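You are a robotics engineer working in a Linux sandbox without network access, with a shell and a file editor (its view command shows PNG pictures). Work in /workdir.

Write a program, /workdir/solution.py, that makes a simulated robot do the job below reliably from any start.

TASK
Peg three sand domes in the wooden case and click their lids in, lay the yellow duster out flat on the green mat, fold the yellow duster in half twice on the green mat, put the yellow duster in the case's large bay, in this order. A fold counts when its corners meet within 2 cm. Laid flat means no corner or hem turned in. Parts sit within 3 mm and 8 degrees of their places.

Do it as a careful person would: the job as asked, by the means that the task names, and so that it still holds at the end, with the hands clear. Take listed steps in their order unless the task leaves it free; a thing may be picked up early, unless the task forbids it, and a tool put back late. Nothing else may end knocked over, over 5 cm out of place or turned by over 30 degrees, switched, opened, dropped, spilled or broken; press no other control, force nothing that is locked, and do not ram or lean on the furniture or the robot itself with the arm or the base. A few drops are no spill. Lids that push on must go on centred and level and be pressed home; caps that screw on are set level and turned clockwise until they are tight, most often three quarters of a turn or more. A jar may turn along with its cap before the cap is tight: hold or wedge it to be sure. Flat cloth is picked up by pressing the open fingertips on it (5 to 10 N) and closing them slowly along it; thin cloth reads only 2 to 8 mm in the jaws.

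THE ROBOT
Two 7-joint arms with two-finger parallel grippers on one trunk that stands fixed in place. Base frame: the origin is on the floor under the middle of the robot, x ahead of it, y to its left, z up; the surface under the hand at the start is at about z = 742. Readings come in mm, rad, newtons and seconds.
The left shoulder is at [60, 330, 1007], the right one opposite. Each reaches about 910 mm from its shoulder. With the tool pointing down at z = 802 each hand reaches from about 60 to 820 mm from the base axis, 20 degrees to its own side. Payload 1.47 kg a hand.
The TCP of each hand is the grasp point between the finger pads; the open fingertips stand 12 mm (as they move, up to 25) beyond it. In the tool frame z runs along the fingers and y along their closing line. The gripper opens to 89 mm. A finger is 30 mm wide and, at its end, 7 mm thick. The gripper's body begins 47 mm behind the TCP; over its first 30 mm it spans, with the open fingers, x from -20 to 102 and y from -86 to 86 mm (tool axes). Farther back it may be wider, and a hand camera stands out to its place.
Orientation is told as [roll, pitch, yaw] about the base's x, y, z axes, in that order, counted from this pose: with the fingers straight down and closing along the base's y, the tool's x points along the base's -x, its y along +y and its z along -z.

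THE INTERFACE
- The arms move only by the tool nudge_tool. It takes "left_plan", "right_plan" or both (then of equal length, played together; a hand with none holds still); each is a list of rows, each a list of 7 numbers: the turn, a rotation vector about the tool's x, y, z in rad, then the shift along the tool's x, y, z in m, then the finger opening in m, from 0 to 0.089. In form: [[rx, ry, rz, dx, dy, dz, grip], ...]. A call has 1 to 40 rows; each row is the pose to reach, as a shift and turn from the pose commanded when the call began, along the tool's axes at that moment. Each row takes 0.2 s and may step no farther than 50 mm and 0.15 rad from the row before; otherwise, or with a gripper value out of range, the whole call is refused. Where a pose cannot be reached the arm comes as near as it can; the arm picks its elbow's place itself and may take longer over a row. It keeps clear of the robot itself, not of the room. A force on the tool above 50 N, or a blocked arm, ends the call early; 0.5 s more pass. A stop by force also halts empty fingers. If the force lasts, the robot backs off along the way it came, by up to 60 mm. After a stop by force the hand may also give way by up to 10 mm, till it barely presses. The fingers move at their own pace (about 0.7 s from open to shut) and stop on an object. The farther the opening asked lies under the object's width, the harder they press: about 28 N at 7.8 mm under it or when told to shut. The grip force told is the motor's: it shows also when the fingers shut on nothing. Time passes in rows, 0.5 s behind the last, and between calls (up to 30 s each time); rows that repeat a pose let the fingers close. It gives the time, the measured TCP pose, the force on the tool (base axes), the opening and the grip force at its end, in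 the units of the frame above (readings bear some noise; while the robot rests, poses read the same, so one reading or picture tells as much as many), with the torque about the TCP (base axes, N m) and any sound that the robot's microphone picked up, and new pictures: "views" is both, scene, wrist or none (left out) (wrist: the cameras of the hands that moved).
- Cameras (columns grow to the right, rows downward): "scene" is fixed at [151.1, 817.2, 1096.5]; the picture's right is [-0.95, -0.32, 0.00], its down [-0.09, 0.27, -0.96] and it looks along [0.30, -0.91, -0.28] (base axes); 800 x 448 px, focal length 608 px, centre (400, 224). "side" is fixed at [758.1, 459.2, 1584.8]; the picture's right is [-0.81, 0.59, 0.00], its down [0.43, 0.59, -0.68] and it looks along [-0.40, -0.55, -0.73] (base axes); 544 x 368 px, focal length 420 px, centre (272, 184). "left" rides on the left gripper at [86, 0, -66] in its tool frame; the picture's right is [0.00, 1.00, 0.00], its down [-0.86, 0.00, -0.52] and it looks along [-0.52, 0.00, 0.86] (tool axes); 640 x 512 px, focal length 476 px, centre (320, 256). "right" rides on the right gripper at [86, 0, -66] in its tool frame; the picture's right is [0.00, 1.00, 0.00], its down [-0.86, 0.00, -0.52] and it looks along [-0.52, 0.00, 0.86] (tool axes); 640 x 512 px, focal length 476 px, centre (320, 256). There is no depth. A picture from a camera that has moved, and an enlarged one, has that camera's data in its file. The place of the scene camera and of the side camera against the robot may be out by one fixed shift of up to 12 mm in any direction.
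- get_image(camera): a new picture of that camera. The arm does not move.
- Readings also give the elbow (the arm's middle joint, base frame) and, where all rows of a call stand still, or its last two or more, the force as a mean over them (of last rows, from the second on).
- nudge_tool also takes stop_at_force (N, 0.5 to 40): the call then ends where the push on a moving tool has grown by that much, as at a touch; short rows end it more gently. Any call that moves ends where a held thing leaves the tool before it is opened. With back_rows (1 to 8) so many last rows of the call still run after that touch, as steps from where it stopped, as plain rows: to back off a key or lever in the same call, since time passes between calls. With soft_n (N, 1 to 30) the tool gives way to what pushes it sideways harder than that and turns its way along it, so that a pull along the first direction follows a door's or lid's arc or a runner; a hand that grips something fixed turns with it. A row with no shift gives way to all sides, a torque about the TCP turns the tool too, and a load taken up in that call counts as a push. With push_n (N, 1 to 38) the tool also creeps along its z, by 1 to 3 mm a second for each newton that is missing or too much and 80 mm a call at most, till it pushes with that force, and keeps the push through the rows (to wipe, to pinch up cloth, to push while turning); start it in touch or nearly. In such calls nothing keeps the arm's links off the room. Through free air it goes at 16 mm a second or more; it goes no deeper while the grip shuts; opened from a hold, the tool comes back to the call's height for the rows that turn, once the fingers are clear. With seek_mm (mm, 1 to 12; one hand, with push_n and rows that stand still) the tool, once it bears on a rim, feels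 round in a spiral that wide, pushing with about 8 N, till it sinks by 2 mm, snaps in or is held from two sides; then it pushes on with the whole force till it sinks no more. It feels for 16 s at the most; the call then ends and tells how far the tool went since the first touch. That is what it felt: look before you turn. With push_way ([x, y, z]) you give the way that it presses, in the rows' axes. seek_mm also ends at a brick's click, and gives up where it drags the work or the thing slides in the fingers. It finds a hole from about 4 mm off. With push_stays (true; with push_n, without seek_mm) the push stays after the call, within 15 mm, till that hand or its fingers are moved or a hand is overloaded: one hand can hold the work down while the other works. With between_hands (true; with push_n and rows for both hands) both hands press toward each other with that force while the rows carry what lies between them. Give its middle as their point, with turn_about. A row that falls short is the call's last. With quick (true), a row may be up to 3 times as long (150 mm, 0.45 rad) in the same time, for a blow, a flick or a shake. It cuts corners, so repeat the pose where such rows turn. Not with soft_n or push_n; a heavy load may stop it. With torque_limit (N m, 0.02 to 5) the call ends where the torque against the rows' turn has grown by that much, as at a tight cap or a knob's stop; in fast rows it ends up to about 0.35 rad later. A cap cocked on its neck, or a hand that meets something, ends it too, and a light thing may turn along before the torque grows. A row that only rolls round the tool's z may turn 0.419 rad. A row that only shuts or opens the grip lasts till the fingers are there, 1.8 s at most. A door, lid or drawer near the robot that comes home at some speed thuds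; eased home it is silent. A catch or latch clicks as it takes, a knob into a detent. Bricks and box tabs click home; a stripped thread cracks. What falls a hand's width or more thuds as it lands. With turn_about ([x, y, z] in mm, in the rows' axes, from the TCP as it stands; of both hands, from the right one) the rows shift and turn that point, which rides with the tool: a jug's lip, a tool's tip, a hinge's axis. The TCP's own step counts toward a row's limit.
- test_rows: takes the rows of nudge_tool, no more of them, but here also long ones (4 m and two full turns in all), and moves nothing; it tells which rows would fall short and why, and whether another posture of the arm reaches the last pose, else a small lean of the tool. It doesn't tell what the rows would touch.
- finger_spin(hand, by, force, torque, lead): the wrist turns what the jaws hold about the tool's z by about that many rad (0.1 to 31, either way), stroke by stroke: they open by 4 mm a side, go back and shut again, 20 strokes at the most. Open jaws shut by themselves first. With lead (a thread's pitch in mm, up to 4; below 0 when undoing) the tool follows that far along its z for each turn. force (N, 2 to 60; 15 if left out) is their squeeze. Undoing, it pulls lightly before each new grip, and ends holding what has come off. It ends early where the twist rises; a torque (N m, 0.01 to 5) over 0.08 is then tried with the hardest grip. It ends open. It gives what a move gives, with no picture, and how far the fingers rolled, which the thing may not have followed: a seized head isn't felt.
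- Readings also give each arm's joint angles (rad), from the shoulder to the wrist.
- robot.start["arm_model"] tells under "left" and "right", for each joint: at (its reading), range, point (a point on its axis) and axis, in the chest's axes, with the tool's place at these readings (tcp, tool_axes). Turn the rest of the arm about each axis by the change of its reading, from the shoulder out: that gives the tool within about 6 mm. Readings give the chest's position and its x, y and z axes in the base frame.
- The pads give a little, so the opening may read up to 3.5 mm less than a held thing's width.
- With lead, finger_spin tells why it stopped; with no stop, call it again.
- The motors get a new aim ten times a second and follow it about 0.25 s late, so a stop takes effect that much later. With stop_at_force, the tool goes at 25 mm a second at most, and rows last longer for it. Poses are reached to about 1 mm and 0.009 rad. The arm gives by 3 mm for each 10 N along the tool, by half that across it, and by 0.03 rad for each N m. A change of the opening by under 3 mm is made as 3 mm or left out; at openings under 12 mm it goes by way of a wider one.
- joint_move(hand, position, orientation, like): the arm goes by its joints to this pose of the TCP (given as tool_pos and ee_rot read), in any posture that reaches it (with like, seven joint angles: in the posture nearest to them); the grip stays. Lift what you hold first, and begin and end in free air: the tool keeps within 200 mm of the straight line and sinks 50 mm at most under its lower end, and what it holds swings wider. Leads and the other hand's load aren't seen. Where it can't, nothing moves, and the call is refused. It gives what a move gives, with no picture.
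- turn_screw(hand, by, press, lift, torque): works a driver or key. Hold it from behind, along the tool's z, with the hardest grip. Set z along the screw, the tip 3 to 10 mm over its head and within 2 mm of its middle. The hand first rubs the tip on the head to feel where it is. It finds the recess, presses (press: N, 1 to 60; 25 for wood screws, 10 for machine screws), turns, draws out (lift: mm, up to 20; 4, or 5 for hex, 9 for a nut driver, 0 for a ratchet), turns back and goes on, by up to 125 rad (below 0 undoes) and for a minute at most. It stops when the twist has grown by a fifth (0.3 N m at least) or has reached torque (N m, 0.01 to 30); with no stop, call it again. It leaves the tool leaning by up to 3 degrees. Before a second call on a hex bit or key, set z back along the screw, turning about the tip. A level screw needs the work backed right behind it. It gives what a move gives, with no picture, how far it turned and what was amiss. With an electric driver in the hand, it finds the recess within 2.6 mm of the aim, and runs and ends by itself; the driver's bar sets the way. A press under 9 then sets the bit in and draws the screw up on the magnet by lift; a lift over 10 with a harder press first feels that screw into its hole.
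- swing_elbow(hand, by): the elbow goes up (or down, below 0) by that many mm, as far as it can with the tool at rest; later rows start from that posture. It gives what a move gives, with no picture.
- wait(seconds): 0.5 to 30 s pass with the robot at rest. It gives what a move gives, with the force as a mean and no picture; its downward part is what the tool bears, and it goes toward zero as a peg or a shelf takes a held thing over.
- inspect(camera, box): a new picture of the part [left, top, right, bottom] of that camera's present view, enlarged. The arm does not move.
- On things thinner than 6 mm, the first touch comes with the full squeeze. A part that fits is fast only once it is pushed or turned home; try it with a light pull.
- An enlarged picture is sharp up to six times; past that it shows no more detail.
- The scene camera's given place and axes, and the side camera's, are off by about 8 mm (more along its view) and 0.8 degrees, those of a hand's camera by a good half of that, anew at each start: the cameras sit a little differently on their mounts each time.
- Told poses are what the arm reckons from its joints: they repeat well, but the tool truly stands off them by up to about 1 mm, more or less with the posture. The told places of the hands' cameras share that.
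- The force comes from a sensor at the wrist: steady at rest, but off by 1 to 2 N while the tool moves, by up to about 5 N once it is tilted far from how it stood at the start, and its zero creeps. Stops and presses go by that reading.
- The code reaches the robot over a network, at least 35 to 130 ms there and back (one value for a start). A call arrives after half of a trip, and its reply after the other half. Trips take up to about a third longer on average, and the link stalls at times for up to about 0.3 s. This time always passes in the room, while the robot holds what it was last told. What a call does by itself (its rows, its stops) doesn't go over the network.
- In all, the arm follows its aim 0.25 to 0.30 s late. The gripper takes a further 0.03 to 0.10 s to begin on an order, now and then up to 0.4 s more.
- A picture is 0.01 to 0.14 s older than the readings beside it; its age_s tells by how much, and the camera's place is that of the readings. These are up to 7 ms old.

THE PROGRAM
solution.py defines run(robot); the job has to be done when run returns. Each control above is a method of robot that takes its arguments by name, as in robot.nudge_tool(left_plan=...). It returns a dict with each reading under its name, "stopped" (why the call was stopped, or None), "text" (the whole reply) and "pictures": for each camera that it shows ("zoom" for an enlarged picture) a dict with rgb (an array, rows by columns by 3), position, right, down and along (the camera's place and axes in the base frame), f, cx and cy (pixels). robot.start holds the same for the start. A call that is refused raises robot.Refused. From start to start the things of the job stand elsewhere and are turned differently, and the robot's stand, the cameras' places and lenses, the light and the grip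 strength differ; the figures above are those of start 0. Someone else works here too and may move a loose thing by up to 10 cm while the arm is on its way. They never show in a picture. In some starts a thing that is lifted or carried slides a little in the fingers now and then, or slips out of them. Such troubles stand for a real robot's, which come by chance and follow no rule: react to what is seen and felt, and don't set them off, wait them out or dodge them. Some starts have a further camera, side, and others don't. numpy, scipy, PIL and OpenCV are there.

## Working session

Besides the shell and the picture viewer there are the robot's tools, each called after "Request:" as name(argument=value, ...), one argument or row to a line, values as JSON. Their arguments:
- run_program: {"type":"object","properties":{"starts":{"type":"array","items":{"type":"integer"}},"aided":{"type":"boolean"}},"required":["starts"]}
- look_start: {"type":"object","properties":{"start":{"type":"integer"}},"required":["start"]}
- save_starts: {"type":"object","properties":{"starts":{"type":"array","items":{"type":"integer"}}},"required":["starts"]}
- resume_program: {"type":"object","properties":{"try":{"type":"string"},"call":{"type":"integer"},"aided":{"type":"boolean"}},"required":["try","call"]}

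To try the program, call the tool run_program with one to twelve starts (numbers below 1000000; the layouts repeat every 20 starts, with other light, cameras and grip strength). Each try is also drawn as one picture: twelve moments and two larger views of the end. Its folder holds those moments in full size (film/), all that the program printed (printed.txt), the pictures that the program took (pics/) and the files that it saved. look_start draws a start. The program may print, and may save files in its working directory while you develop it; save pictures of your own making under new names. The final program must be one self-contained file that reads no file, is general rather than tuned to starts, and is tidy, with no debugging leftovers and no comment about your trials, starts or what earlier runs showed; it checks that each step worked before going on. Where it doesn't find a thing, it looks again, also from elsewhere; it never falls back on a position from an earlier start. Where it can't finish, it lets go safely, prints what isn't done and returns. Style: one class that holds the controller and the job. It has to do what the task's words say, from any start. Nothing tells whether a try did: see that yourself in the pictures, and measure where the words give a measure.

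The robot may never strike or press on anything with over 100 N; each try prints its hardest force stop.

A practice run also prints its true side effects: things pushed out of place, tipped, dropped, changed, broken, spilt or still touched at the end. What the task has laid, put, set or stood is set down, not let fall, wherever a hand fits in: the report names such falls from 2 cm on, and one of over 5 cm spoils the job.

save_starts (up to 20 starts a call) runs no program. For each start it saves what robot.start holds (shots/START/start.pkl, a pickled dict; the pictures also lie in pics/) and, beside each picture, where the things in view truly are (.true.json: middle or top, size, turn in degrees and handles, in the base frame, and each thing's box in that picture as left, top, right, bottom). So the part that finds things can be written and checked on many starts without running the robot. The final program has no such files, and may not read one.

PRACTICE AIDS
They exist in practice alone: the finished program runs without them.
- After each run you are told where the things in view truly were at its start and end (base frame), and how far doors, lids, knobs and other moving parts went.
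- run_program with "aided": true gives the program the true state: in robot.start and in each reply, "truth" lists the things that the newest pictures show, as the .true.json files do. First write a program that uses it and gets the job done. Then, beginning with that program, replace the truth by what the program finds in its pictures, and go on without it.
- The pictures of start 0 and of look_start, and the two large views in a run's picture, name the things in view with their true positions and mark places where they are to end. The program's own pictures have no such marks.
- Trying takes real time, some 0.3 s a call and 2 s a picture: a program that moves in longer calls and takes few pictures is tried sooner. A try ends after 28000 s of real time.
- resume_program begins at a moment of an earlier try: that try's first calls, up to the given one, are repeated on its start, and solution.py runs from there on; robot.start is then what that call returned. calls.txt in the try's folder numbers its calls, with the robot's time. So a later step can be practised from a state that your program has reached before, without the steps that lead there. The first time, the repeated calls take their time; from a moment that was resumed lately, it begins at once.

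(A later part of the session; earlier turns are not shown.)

View /workdir/tmp/a.png

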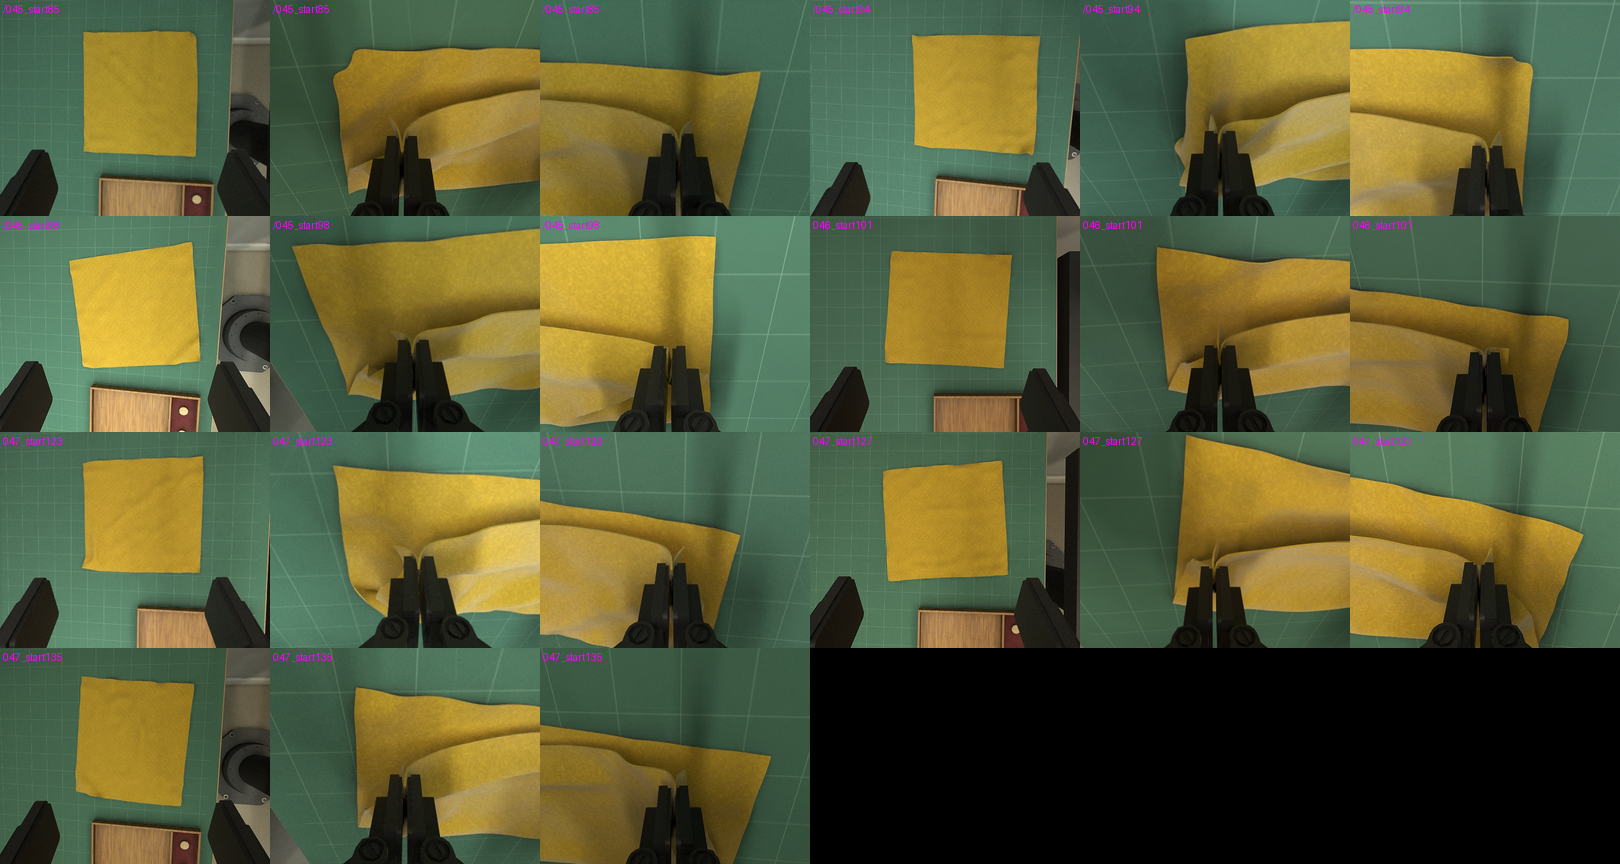

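```bash
cd /workdir; wc -l src/*.py; cat src/a_head.py src/b_job.py src/b_motion.py
```

```text
   149 src/a_head.py
    26 src/a_solid.py
     3 src/b_job.py
   290 src/b_motion.py
   116 src/c_fit.py
   143 src/c_vision.py
   192 src/d_0survey.py
   331 src/d_1parts.py
   520 src/e_cloth.py
   356 src/e_fold.py
    22 src/x_cloth.py
    88 src/x_flip.py
    26 src/x_fold.py
    16 src/x_full.py
    52 src/x_grip.py
    18 src/x_parts.py
    47 src/x_pinch.py
    12 src/x_res.py
    13 src/x_run.py
     8 src/x_scoop.py
     7 src/x_stroke.py
    42 src/x_survey.py
    31 src/x_touch.py
     2 src/y_state.py
    88 src/z_debug.py
  2598 total
"""Pegs three domes in the case, clicks their lids in, then flattens, folds and stows the duster.

Lengths are in mm and angles in rad, in the base frame. A hand's attitude is (yaw, lean x, lean y):
the fingers point from straight down towards (lean x, lean y) by that vector's length.
"""
import itertools
from contextlib import suppress
import json, time  #dbg
from types import SimpleNamespace

import cv2
import numpy as np
from PIL import Image  #dbg
from scipy.optimize import least_squares
from scipy.spatial.distance import cdist
from scipy.spatial.transform import Rotation

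HANDS = ('left', 'right')
SIGN = {'left': 1, 'right': -1}
TABLE = 742.0
DOWN = np.diag([-1.0, 1.0, -1.0])
UP = np.array([0.0, 0.0, 1.0])
CAMERA, CAMERA_TILT = np.array([86.0, 0.0, -66.0]), 0.544
FINGERTIP = np.array([0.0, 0.0, 25.0])
PAD = 29.0
UPPER_ARM, FOREARM = 297.7, 351.2
# Balls that enclose a hand (tool axes), and the radii of those along its arm from the wrist back.
HAND_BALLS = np.array([[0, 0, 5, 22], [0, 0, -60, 48], [80, 0, -70, 34], [0, 0, -125, 48], [0, 0, -190, 50],
                       [0, 0, -247, 62]], float)
RADII = np.r_[HAND_BALLS[:, 3], 75, 60, 65, 90, 65]
HAND_EDGES = np.array([[102, 28, -47], [102, -28, -47], [104, 0, -80], [-20, 62, -47], [-20, -62, -47],
                       [20, 62, -47], [20, -62, -47], [-45, 0, -95]], float)
# Points on a finger: across it, outward from its pad, and back from its tip.
FINGER = np.array([(x, y, z) for x in np.linspace(-14.5, 14.5, 7) for y, z in (
    (0, 0), (3.5, 0), (7, 0), (7, 4), (7, 8), (7, 12), (12, 17), (12, 21), (20, 26), (20, 34), (20, 45),
    (0, 6), (0, 12), (0, 18), (0, 24))])
LEANS = np.array([v for v in itertools.product(np.arange(-20, 21) * 0.05, repeat=2) if np.hypot(*v) < 1.03])

GRID = 50.0
CASE_HALF, BOARD_HALF = np.array([152.0, 115.0]), np.array([100.0, 55.0])
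CASE_FLOOR, CASE_TOP, BOARD_TOP, PEG_TOP = TABLE + 6, TABLE + 24, TABLE + 8, TABLE + 13.3
BAY_OFFSET, BAY_HALF, PEG_OFFSET, PEG_BAY_HALF = 37.0, 109.0, -112.2, 33.8
PEG_ROW = (-68.5, 0.0, 68.5)
DUSTER = np.array([312.0, 330.0])
SIDE = DUSTER.mean()


class Trouble(Exception):
    """A step did not go as planned."""


class Slipped(Trouble):
    """What a hand held has left it."""


def unit(v):
    v = np.asarray(v, float)
    return v / np.maximum(np.linalg.norm(v, axis=-1, keepdims=True), 1e-9)


def norm(v):
    return np.linalg.norm(v, axis=-1)


def wrap(angle, period=2 * np.pi):
    return (angle + period / 2) % period - period / 2


def heading(angle):
    return np.array([np.cos(angle), np.sin(angle)])


def bearing(v):
    return np.arctan2(v[..., 1], v[..., 0])


def perp(v):
    return np.array([-v[1], v[0]])


def cross(a, b):
    return a[..., 0] * b[..., 1] - a[..., 1] * b[..., 0]


def at(xy, z):
    return np.array([xy[0], xy[1], z], float)


def local(xy, pose):
    """Places in the axes of a pose (x, y, angle) on the table."""
    ahead = heading(pose[2])
    return (np.asarray(xy)[..., :2] - pose[:2]) @ np.stack([ahead, perp(ahead)], 1)


def placed(xy, pose):
    ahead = heading(pose[2])
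    return pose[:2] + np.asarray(xy) @ np.stack([ahead, perp(ahead)])


def outside(*beyond):
    """The distance from a block, given how far a point lies beyond each pair of its faces; negative within."""
    beyond = np.stack(np.broadcast_arrays(*beyond), -1)
    return norm(np.maximum(beyond, 0)) + np.minimum(beyond.max(-1), 0)


def tip_length(opening):
    """How far the fingertips stand beyond the TCP."""
    return FINGERTIP[2] - 13 * (opening / 89) ** 2.5


def finger_points(opening):
    return np.concatenate([FINGER * [1, side, -1] + [0, side * opening / 2, tip_length(opening)] for side in (1, -1)])


def axes_of(attitude):
    """The tool's axes (columns) for one attitude or an array of them."""
    o = np.asarray(attitude, float)
    zero = np.zeros_like(o[..., 0])
    lean = Rotation.from_rotvec(np.stack([o[..., 2], -o[..., 1], zero], -1))
    return (lean * Rotation.from_rotvec(np.stack([zero, zero, o[..., 0]], -1))).as_matrix() @ DOWN


def attitude_of(axes, yaw_near):
    lean = unit(axes[:2, 2]) * np.arccos(np.clip(-axes[2, 2], -1, 1))
    upright = Rotation.from_rotvec([-lean[1], lean[0], 0]).as_matrix() @ axes
    return np.array([yaw_near + wrap(bearing(-upright[:2, 0]) - yaw_near), *lean])


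def angle_between(axes_a, axes_b):
    return Rotation.from_matrix(axes_a.T @ axes_b).magnitude()


def project(pic, points):
    d = np.asarray(points, float) - pic['position']
    depth = np.maximum(d @ pic['along'], 1e-3)
    return np.stack([pic['cx'] + pic['f'] * (d @ pic['right']) / depth,
                     pic['cy'] + pic['f'] * (d @ pic['down']) / depth], -1)


def rays(pic, pixels):
    uv = np.asarray(pixels, float)
    return pic['along'] + ((uv[..., :1] - pic['cx']) * pic['right'] + (uv[..., 1:] - pic['cy']) * pic['down']) / pic['f']


def on_plane(pic, pixels, z):
    d = rays(pic, pixels)
    return pic['position'] + d * (z - pic['position'][2]) / d[..., 2:]


class Job:
    """The controller of both arms and the job that it does."""

    def __init__(self, robot):
        self.robot = robot
        self.reply = robot.start
        model = self.reply['arm_model']
        self.shoulder = {h: np.add(self.reply['chest position'], model[h]['point'][0]) for h in HANDS}
        self.sense = {h: np.sign(model[h]['axis'][0][2]) for h in HANDS}
        self.links = {h: SimpleNamespace(**{k: np.array(v, float) for k, v in model[h].items()}) for h in HANDS}
        self.place, self.attitude, self.grip = {}, {}, {}
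        for h in HANDS:
            self.sync(h, rewind=True)
            self.grip[h] = 0.0 if self.read(h, 'finger_force') > 3 else min(89.0, float(self.read(h, 'width')))
        self.wall = self.shoulder['right'][1] - 160
        self.mounts, self.lenses = {h: np.zeros(6) for h in HANDS}, {}
        self.mat, self.near_x, self.left_y, self.case, self.board = None, None, None, None, None
        self.free, self.loose, self.mistaken, self.held = None, {}, [], None
        self.pegged, self.lidded = [None] * 3, [None] * 3
        self.snaps, self.board_pushes = 0, 0
        self.random = np.random.default_rng(0)
        self.truth, self.shots, self.t0, self.mode = robot.start.get('truth'), 0, time.time(), {}  #dbg

    # ------------------------------------------------------------------ the arms' geometry

    def read(self, hand, name):
        return np.array(self.reply[f'{hand}_{name}'], float)

    def easy_yaw(self, hand, place):
        """The yaw that leaves the last joint in the middle of its range."""
        return bearing(np.asarray(place)[:2] - self.shoulder[hand][:2]) - np.pi

    def arm(self, hand, places, attitudes):
        """Where the arm lies for an array of tool poses, with its elbow up."""
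        shoulder, axes = self.shoulder[hand], axes_of(attitudes)
        z = axes[..., 2]
        hand_balls = places[:, None] + HAND_BALLS[:, :3] @ axes.transpose(0, 2, 1)
        flange = hand_balls[:, -1]
        offset = unit((flange - shoulder) * [1, 1, 0])
        for _ in range(3):
            offset = unit(offset - z * (offset * z).sum(1, keepdims=True))
            wrist = flange - 76 * offset
            span, out = norm(wrist - shoulder), unit((wrist - shoulder) * [1, 1, 0])
            rise = np.arcsin((wrist - shoulder)[:, 2] / span) + np.arccos(
                np.clip((UPPER_ARM ** 2 + span ** 2 - FOREARM ** 2) / (2 * UPPER_ARM * span), -1, 1))
            elbow = shoulder + UPPER_ARM * (out * np.cos(rise)[:, None] + UP * np.sin(rise)[:, None])
            dip = np.arctan2((wrist - elbow)[:, 2], ((wrist - elbow) * out).sum(1)) - 0.222
            forearm = out * np.cos(dip)[:, None] + UP * np.sin(dip)[:, None]
            bend = np.arctan2((z * out).sum(1) * np.sin(dip) - z[:, 2] * np.cos(dip), (z * forearm).sum(1))
            offset = np.where(bend[:, None] > 0.15, forearm, out)
        offset = unit(flange - wrist)
        guess = bearing(places - shoulder) - np.pi - attitudes[:, 0]
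        roll = guess + wrap(np.arctan2(-(offset * axes[..., 1]).sum(1), (offset * axes[..., 0]).sum(1)) - guess)
        links = [wrist, (2 * wrist + elbow) / 3, (wrist + 2 * elbow) / 3, elbow, (elbow + shoulder) / 2]
        return SimpleNamespace(axes=axes, balls=np.concatenate([hand_balls, np.stack(links, 1)], 1), wrist=wrist,
                               elbow=elbow, out=out, span=span, bend=bend, roll=roll)

    def wall_shortfall(self, hand, arm):
        """By how much the arm comes too near the wall beside the table."""
        ahead = ((arm.elbow - self.shoulder[hand]) * arm.out).sum(1)
        swung = self.shoulder[hand][1] + 0.6 * np.minimum(ahead - 52, 0) + 52 * arm.out[:, 1]
        nearest = np.min([(arm.balls[:, :6, 1] - RADII[:6]).min(1) - 25, arm.wrist[:, 1] - 152,
                          np.minimum(arm.elbow[:, 1], swung) - 152], 0)
        return np.maximum(self.wall - nearest, 0)

    def misfit(self, hand, places, attitudes, nearest=190):
        """Zero for tool poses that the arm reaches clear of the room, with its wrist no nearer than that to its
        shoulder; else about the mm that it lacks."""
        arm = self.arm(hand, places, attitudes)
        edges = places[:, None] + HAND_EDGES @ arm.axes.transpose(0, 2, 1)
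        lacks = [arm.span - 625, nearest - arm.span, 100 * (0.25 - arm.bend), 100 * (abs(arm.roll) - 2.8),
                 (self.ground(edges, 15) + 8 - edges[..., 2]).max(1),
                 (self.ground(arm.balls[:, 3:7], 40) + 8 + RADII[3:7] - arm.balls[:, 3:7, 2]).max(1)]
        return np.maximum(lacks, 0).sum(0) + self.wall_shortfall(hand, arm)

    def ground(self, xy, margin):
        """The height of what stands at these places: the mat, the case's rim, its large bay or its domes."""
        if self.case is None:
            return np.full(xy.shape[:-1], TABLE)
        xy = local(xy, self.case)
        blocks = [((PEG_OFFSET, 0), np.array([21, 91]) + margin), ((BAY_OFFSET, 0), BAY_HALF - margin), (0, CASE_HALF + margin)]
        return np.select([(abs(xy - middle) < half).all(-1) for middle, half in blocks], [792.0, CASE_FLOOR, CASE_TOP], TABLE)

    def best_pose(self, hand, tip, yaw, lean=(0, 0), leans=LEANS, flat=True):
        """The pose that fits and leans most nearly as asked, with the fingertips (flat: their lowest edge) at tip."""
        for options in (np.array([lean], float), leans):
            attitudes = np.c_[np.full(len(options), yaw), options]
            axes = axes_of(attitudes)
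            places = tip - axes @ FINGERTIP + flat * UP * (15 * abs(axes[:, 2, :1]) + 5 * abs(axes[:, 2, 1:2]))
            lack = self.misfit(hand, places, attitudes)
            cost = norm(options - lean) + 0.1 * lack
            k = np.argmin(cost)
            if lack[k] == 0:
                break
        return SimpleNamespace(place=places[k], attitude=attitudes[k], lack=lack[k], cost=cost[k])

    @staticmethod
    def gaps_between(lefts, rights):
        """The room between the arms for each of these left and each of these right ones, given by their balls."""
        apart = cdist(lefts.reshape(-1, 3), rights.reshape(-1, 3)).reshape(len(lefts), len(RADII), len(rights), -1)
        return (apart - RADII[:, None, None] - RADII).min((1, 3))

    def arms_gap(self, left, right):
        return self.gaps_between(*(self.arm(h, p.place[None], p.attitude[None]).balls for h, p in zip(HANDS, (left, right))))[0, 0]

    def chain(self, hand, joints):
        """The TCP, the tool's axes, the elbow and the Jacobian for an array of joint angles."""
        links = self.links[hand]
        turn, shift = np.tile(np.eye(3), (len(joints), 1, 1)), self.shoulder[hand] - links.point[0]
        points, axes = [], []
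        for point, axis, change in zip(links.point, unit(links.axis), (joints - links.at).T):
            points.append(turn @ point + shift)
            axes.append(turn @ axis)
            turn = turn @ Rotation.from_rotvec(np.outer(change, axis)).as_matrix()
            shift = points[-1] - turn @ point
        tcp = turn @ links.tcp + shift
        jacobian = np.concatenate([np.cross(axes, tcp - points) / 1000, axes], 2).transpose(1, 2, 0)
        return tcp, turn @ links.tool_axes.T, points[3], jacobian

    def reach(self, hand, joints, place, axes):
        """The joint angles and the elbow with which an arm reaches a pose nearby; like the arm, it changes them least."""
        for _ in range(2):
            tcp, tool, elbow, jacobian = self.chain(hand, joints)
            error = np.c_[(place - tcp) / 1000, Rotation.from_matrix(axes @ tool.transpose(0, 2, 1)).as_rotvec()]
            inverse = jacobian.transpose(0, 2, 1) @ np.linalg.inv(jacobian @ jacobian.transpose(0, 2, 1) + 1e-5 * np.eye(6))
            joints = joints + (inverse @ error[..., None])[..., 0]
        return joints, elbow

    def elbow_room(self, hand, joints, way):
        """How far each of these postures keeps the elbow off the wall and high up, and the joints off their limits
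        and off the shoulder's dead point, while the hand follows the way."""
        room, (low, high) = np.full(len(joints), np.inf), self.links[hand].range.T
        for (a, u), (b, v) in zip([(self.place[hand], self.attitude[hand])] + way, way):
            for s in np.linspace(0, 1, 2 + int(norm(b - a) / 30 + norm(v - u) / 0.15))[1:]:
                joints, elbow = self.reach(hand, joints, a + s * (b - a), axes_of(u + s * (v - u)))
                room = np.min([room, elbow[:, 1] - self.wall - 140, elbow[:, 2] - TABLE - 220, abs(elbow[:, 1]) - 60,
                               15 + 100 * np.minimum(joints - low, high - joints).min(1),
                               50 * np.hypot(joints[:, 1], np.cos(joints[:, 2]))], 0)
        return room

    # ------------------------------------------------------------------ motion

    def order(self, control, **arguments):
        try:
            self.reply = control(**arguments)
        except self.robot.Refused as refusal:
            raise Trouble(f'a move was refused: {refusal}') from None
        self.watch()  #dbg

    def mind_elbow(self, hand, way):
        """Swivels an arm about its resting hand where the posture that it has leaves too little room on that way."""
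        place, axes = self.place[hand], axes_of(self.attitude[hand])
        postures = [self.read(hand, 'joint angles')[None]]
        if self.elbow_room(hand, postures[0], way)[0] > 18:
            return
        for sign in (1, -1):
            onward = sign * np.eye(7)[0]
            for _ in range(12):
                free = np.linalg.svd(self.chain(hand, postures[-1])[3][0])[2][-1]
                onward = free * np.sign(free @ onward)
                postures.append(self.reach(hand, postures[-1] + 0.2 * onward, place, axes)[0])
            postures.reverse()
        postures = np.concatenate(postures)
        room = self.elbow_room(hand, postures, way)
        room = np.minimum(room[1:-1], (room[:-2] + room[2:]) / 2)
        steps = int(np.argmax(np.minimum(room, 35) - 0.7 * abs(np.arange(-11, 12)))) - 11
        self.log('elbow', hand, steps, np.round(room[[11, 11 + steps]]))  #dbg
        for k in np.linspace(0, steps, 1 + (abs(steps) + 2) // 3)[1:]:
            self.move_joints(hand, place, axes, postures[12 + round(k)])
        if steps: self.log('   joints off', np.round(self.read(hand, 'joint angles') - postures[12 + steps], 2).tolist())  #dbg

    def sync(self, hand, rewind=False):
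        """Takes the measured pose for the commanded one; with rewind, the yaw's whole turns come from the joints."""
        self.place[hand] = self.read(hand, 'tool_pos')
        if rewind:
            yaw = self.easy_yaw(hand, self.place[hand]) - self.sense[hand] * self.read(hand, 'joint angles')[6]
        else:
            yaw = self.attitude[hand][0]
        self.attitude[hand] = attitude_of(self.tool_axes(hand), yaw)

    def tool_axes(self, hand):
        return Rotation.from_euler('xyz', self.read(hand, 'ee_rot')).as_matrix() @ DOWN

    def fingertip(self, hand):
        return self.place[hand] + axes_of(self.attitude[hand]) @ FINGERTIP

    def play(self, ways, step=45.0, hold=0, **options):
        """Takes the hands through their waypoints (place, attitude, opening; None keeps a value) together."""
        turn = 0.13
        if options.get('quick'):
            step, turn = 90.0, 0.33
        now = {h: (self.place[h], self.attitude[h], self.grip[h]) for h in ways}
        poses = {h: [] for h in ways}
        for points in zip(*ways.values()):
            goal = {h: [old if new is None else np.array(new, float) for old, new in zip(now[h], point)]
                    for h, point in zip(ways, points)}
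            rows = max(1, *(int(np.ceil(max(norm(goal[h][0] - now[h][0]) / step,
                                            1.08 * norm(goal[h][1] - now[h][1]) / turn))) for h in ways))
            for h, s in itertools.product(ways, np.arange(1, rows + 1) / rows):
                poses[h].append((now[h][0] + s * (goal[h][0] - now[h][0]), now[h][1] + s * (goal[h][1] - now[h][1]),
                                 float(goal[h][2])))
            now = goal
        for h in ways:
            poses[h] += poses[h][-1:] * hold
        for first in range(0, max(map(len, poses.values())), 40):
            self.nudge({h: poses[h][first:first + 40] for h in ways}, options)
            if self.reply['stopped']:
                if 'stop_at_force' in options:
                    return
                raise (Slipped if 'left the tool' in self.reply['stopped'] else Trouble)(self.reply['stopped'])

    def nudge(self, poses, options):
        plans = {}
        for h, rows in poses.items():
            back = axes_of(self.attitude[h]).T
            plans[h + '_plan'] = [[*map(float, Rotation.from_matrix(back @ axes_of(o)).as_rotvec()),
                                   *map(float, back @ (p - self.place[h]) / 1000), g / 1000] for p, o, g in rows]
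        self.order(self.robot.nudge_tool, **plans, **options)
        self.snaps += any(line.startswith('heard') and 'snap' in line for line in self.reply['text'].split('\n'))
        worst = 0
        for h, rows in poses.items():
            self.place[h], self.attitude[h], self.grip[h] = rows[-1]
            off = norm(self.place[h] - self.read(h, 'tool_pos'))
            turned = angle_between(axes_of(self.attitude[h]), self.tool_axes(h))
            felt = self.reply['stopped'] or 'push_n' in options
            if felt or off > 1.5 or turned > 0.02:
                if not felt and (off > 6 or turned > 0.03): self.log('short', h, round(off, 1), round(turned, 3), self.notes())  #dbg
                self.sync(h)
            else:
                self.place[h] = 0.65 * self.place[h] + 0.35 * self.read(h, 'tool_pos')
            worst = max(worst, 0 if felt else off + 100 * turned)
        if worst > 30:
            raise Trouble('a hand fell short of its aim')

    def shift(self, hands, by, grip=None, **options):
        self.play({h: [(self.place[h] + by, None, grip)] for h in hands}, **options)

    def free_pose(self, hand, place, attitude):
        """The pose, or one near it that fits: leant about the fingertips, and moved off the wall if need be."""
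        pose = self.best_pose(hand, place + axes_of(attitude) @ FINGERTIP, attitude[0], attitude[1:], flat=False)
        aside = self.wall_shortfall(hand, self.arm(hand, pose.place[None], pose.attitude[None]))[0]
        return pose.place + [aside, aside, 0], pose.attitude

    def travel(self, goals, height=0.0):
        """Brings hands to (place, attitude, opening) through free air, no lower than height on the way."""
        ways = {}
        for h, (place, attitude, grip) in goals.items():
            start, end = (at(p, max(p[2], height)) for p in (self.place[h], place))
            ways[h] = [(*self.free_pose(h, start + s * (end - start), self.attitude[h] + s * (attitude - self.attitude[h])),
                        grip if s else None) for s in np.linspace(0, 1, 5)] + [(place, attitude, grip)]
        if all(place[2] >= height for place, _, _ in goals.values()):
            ways = {h: way[:-2] + way[-1:] for h, way in ways.items()}
        if all(self.place[h][2] >= height for h in goals):
            ways = {h: way[1:] for h, way in ways.items()}
        for h, way in ways.items():
            self.mind_elbow(h, [pose[:2] for pose in way])
        self.play(ways, quick=True, hold=1)

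    def move_joints(self, hand, place, axes, like):
        self.order(self.robot.joint_move, hand=hand, position=place.tolist(), like=[float(q) for q in like],
                   orientation=Rotation.from_matrix(axes @ DOWN).as_euler('xyz').tolist())
        self.sync(hand, rewind=True)
        if self.reply['stopped']:
            raise Trouble(self.reply['stopped'])

    def posture(self, hand, place, attitude):
        """Goes to a pose by the joints, ending with the elbow up and the shoulder half turned."""
        arm = self.arm(hand, place[None], attitude[None])
        way, sense = bearing(arm.out[0]), self.sense[hand]
        first = 0.5 * way + 0.1 if hand == 'right' else way
        self.move_joints(hand, place, axes_of(attitude), [sense * first, 0, sense * (way - first), 2, 0, 1.2, sense * arm.roll[0]])

    def tidy_arm(self, hand):
        """Brings an elbow that has strayed sideways or down back up."""
        place, attitude = self.place[hand], self.attitude[hand]
        strayed = norm(self.read(hand, 'elbow') - self.arm(hand, place[None], attitude[None]).elbow[0])
        if strayed > 90 or abs(self.read(hand, 'joint angles')[0]) > 1.4:
            self.posture(hand, place, attitude)

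    def open_wide(self, hand):
        if self.read(hand, 'width') < 87:
            self.shift([hand], 0, grip=89, hold=2)

    def view_pose(self, hand, aim, distance, yaw, tilt=0.0):
        """The pose that fits and has the camera look at aim from that far, as nearly as it can from straight above
        (or tilted by so much, with the tool more upright)."""
        lean = (tilt - CAMERA_TILT) * heading(yaw)
        attitudes = np.c_[np.full(len(LEANS) + 1, yaw), np.r_[[lean], LEANS]]
        axes = axes_of(attitudes)
        places = aim - axes @ (CAMERA + distance * np.array([-np.sin(CAMERA_TILT), 0, np.cos(CAMERA_TILT)]))
        k = np.argmin(norm(attitudes[:, 1:] - lean) + 0.1 * self.misfit(hand, places, attitudes))
        return places[k], attitudes[k]
```

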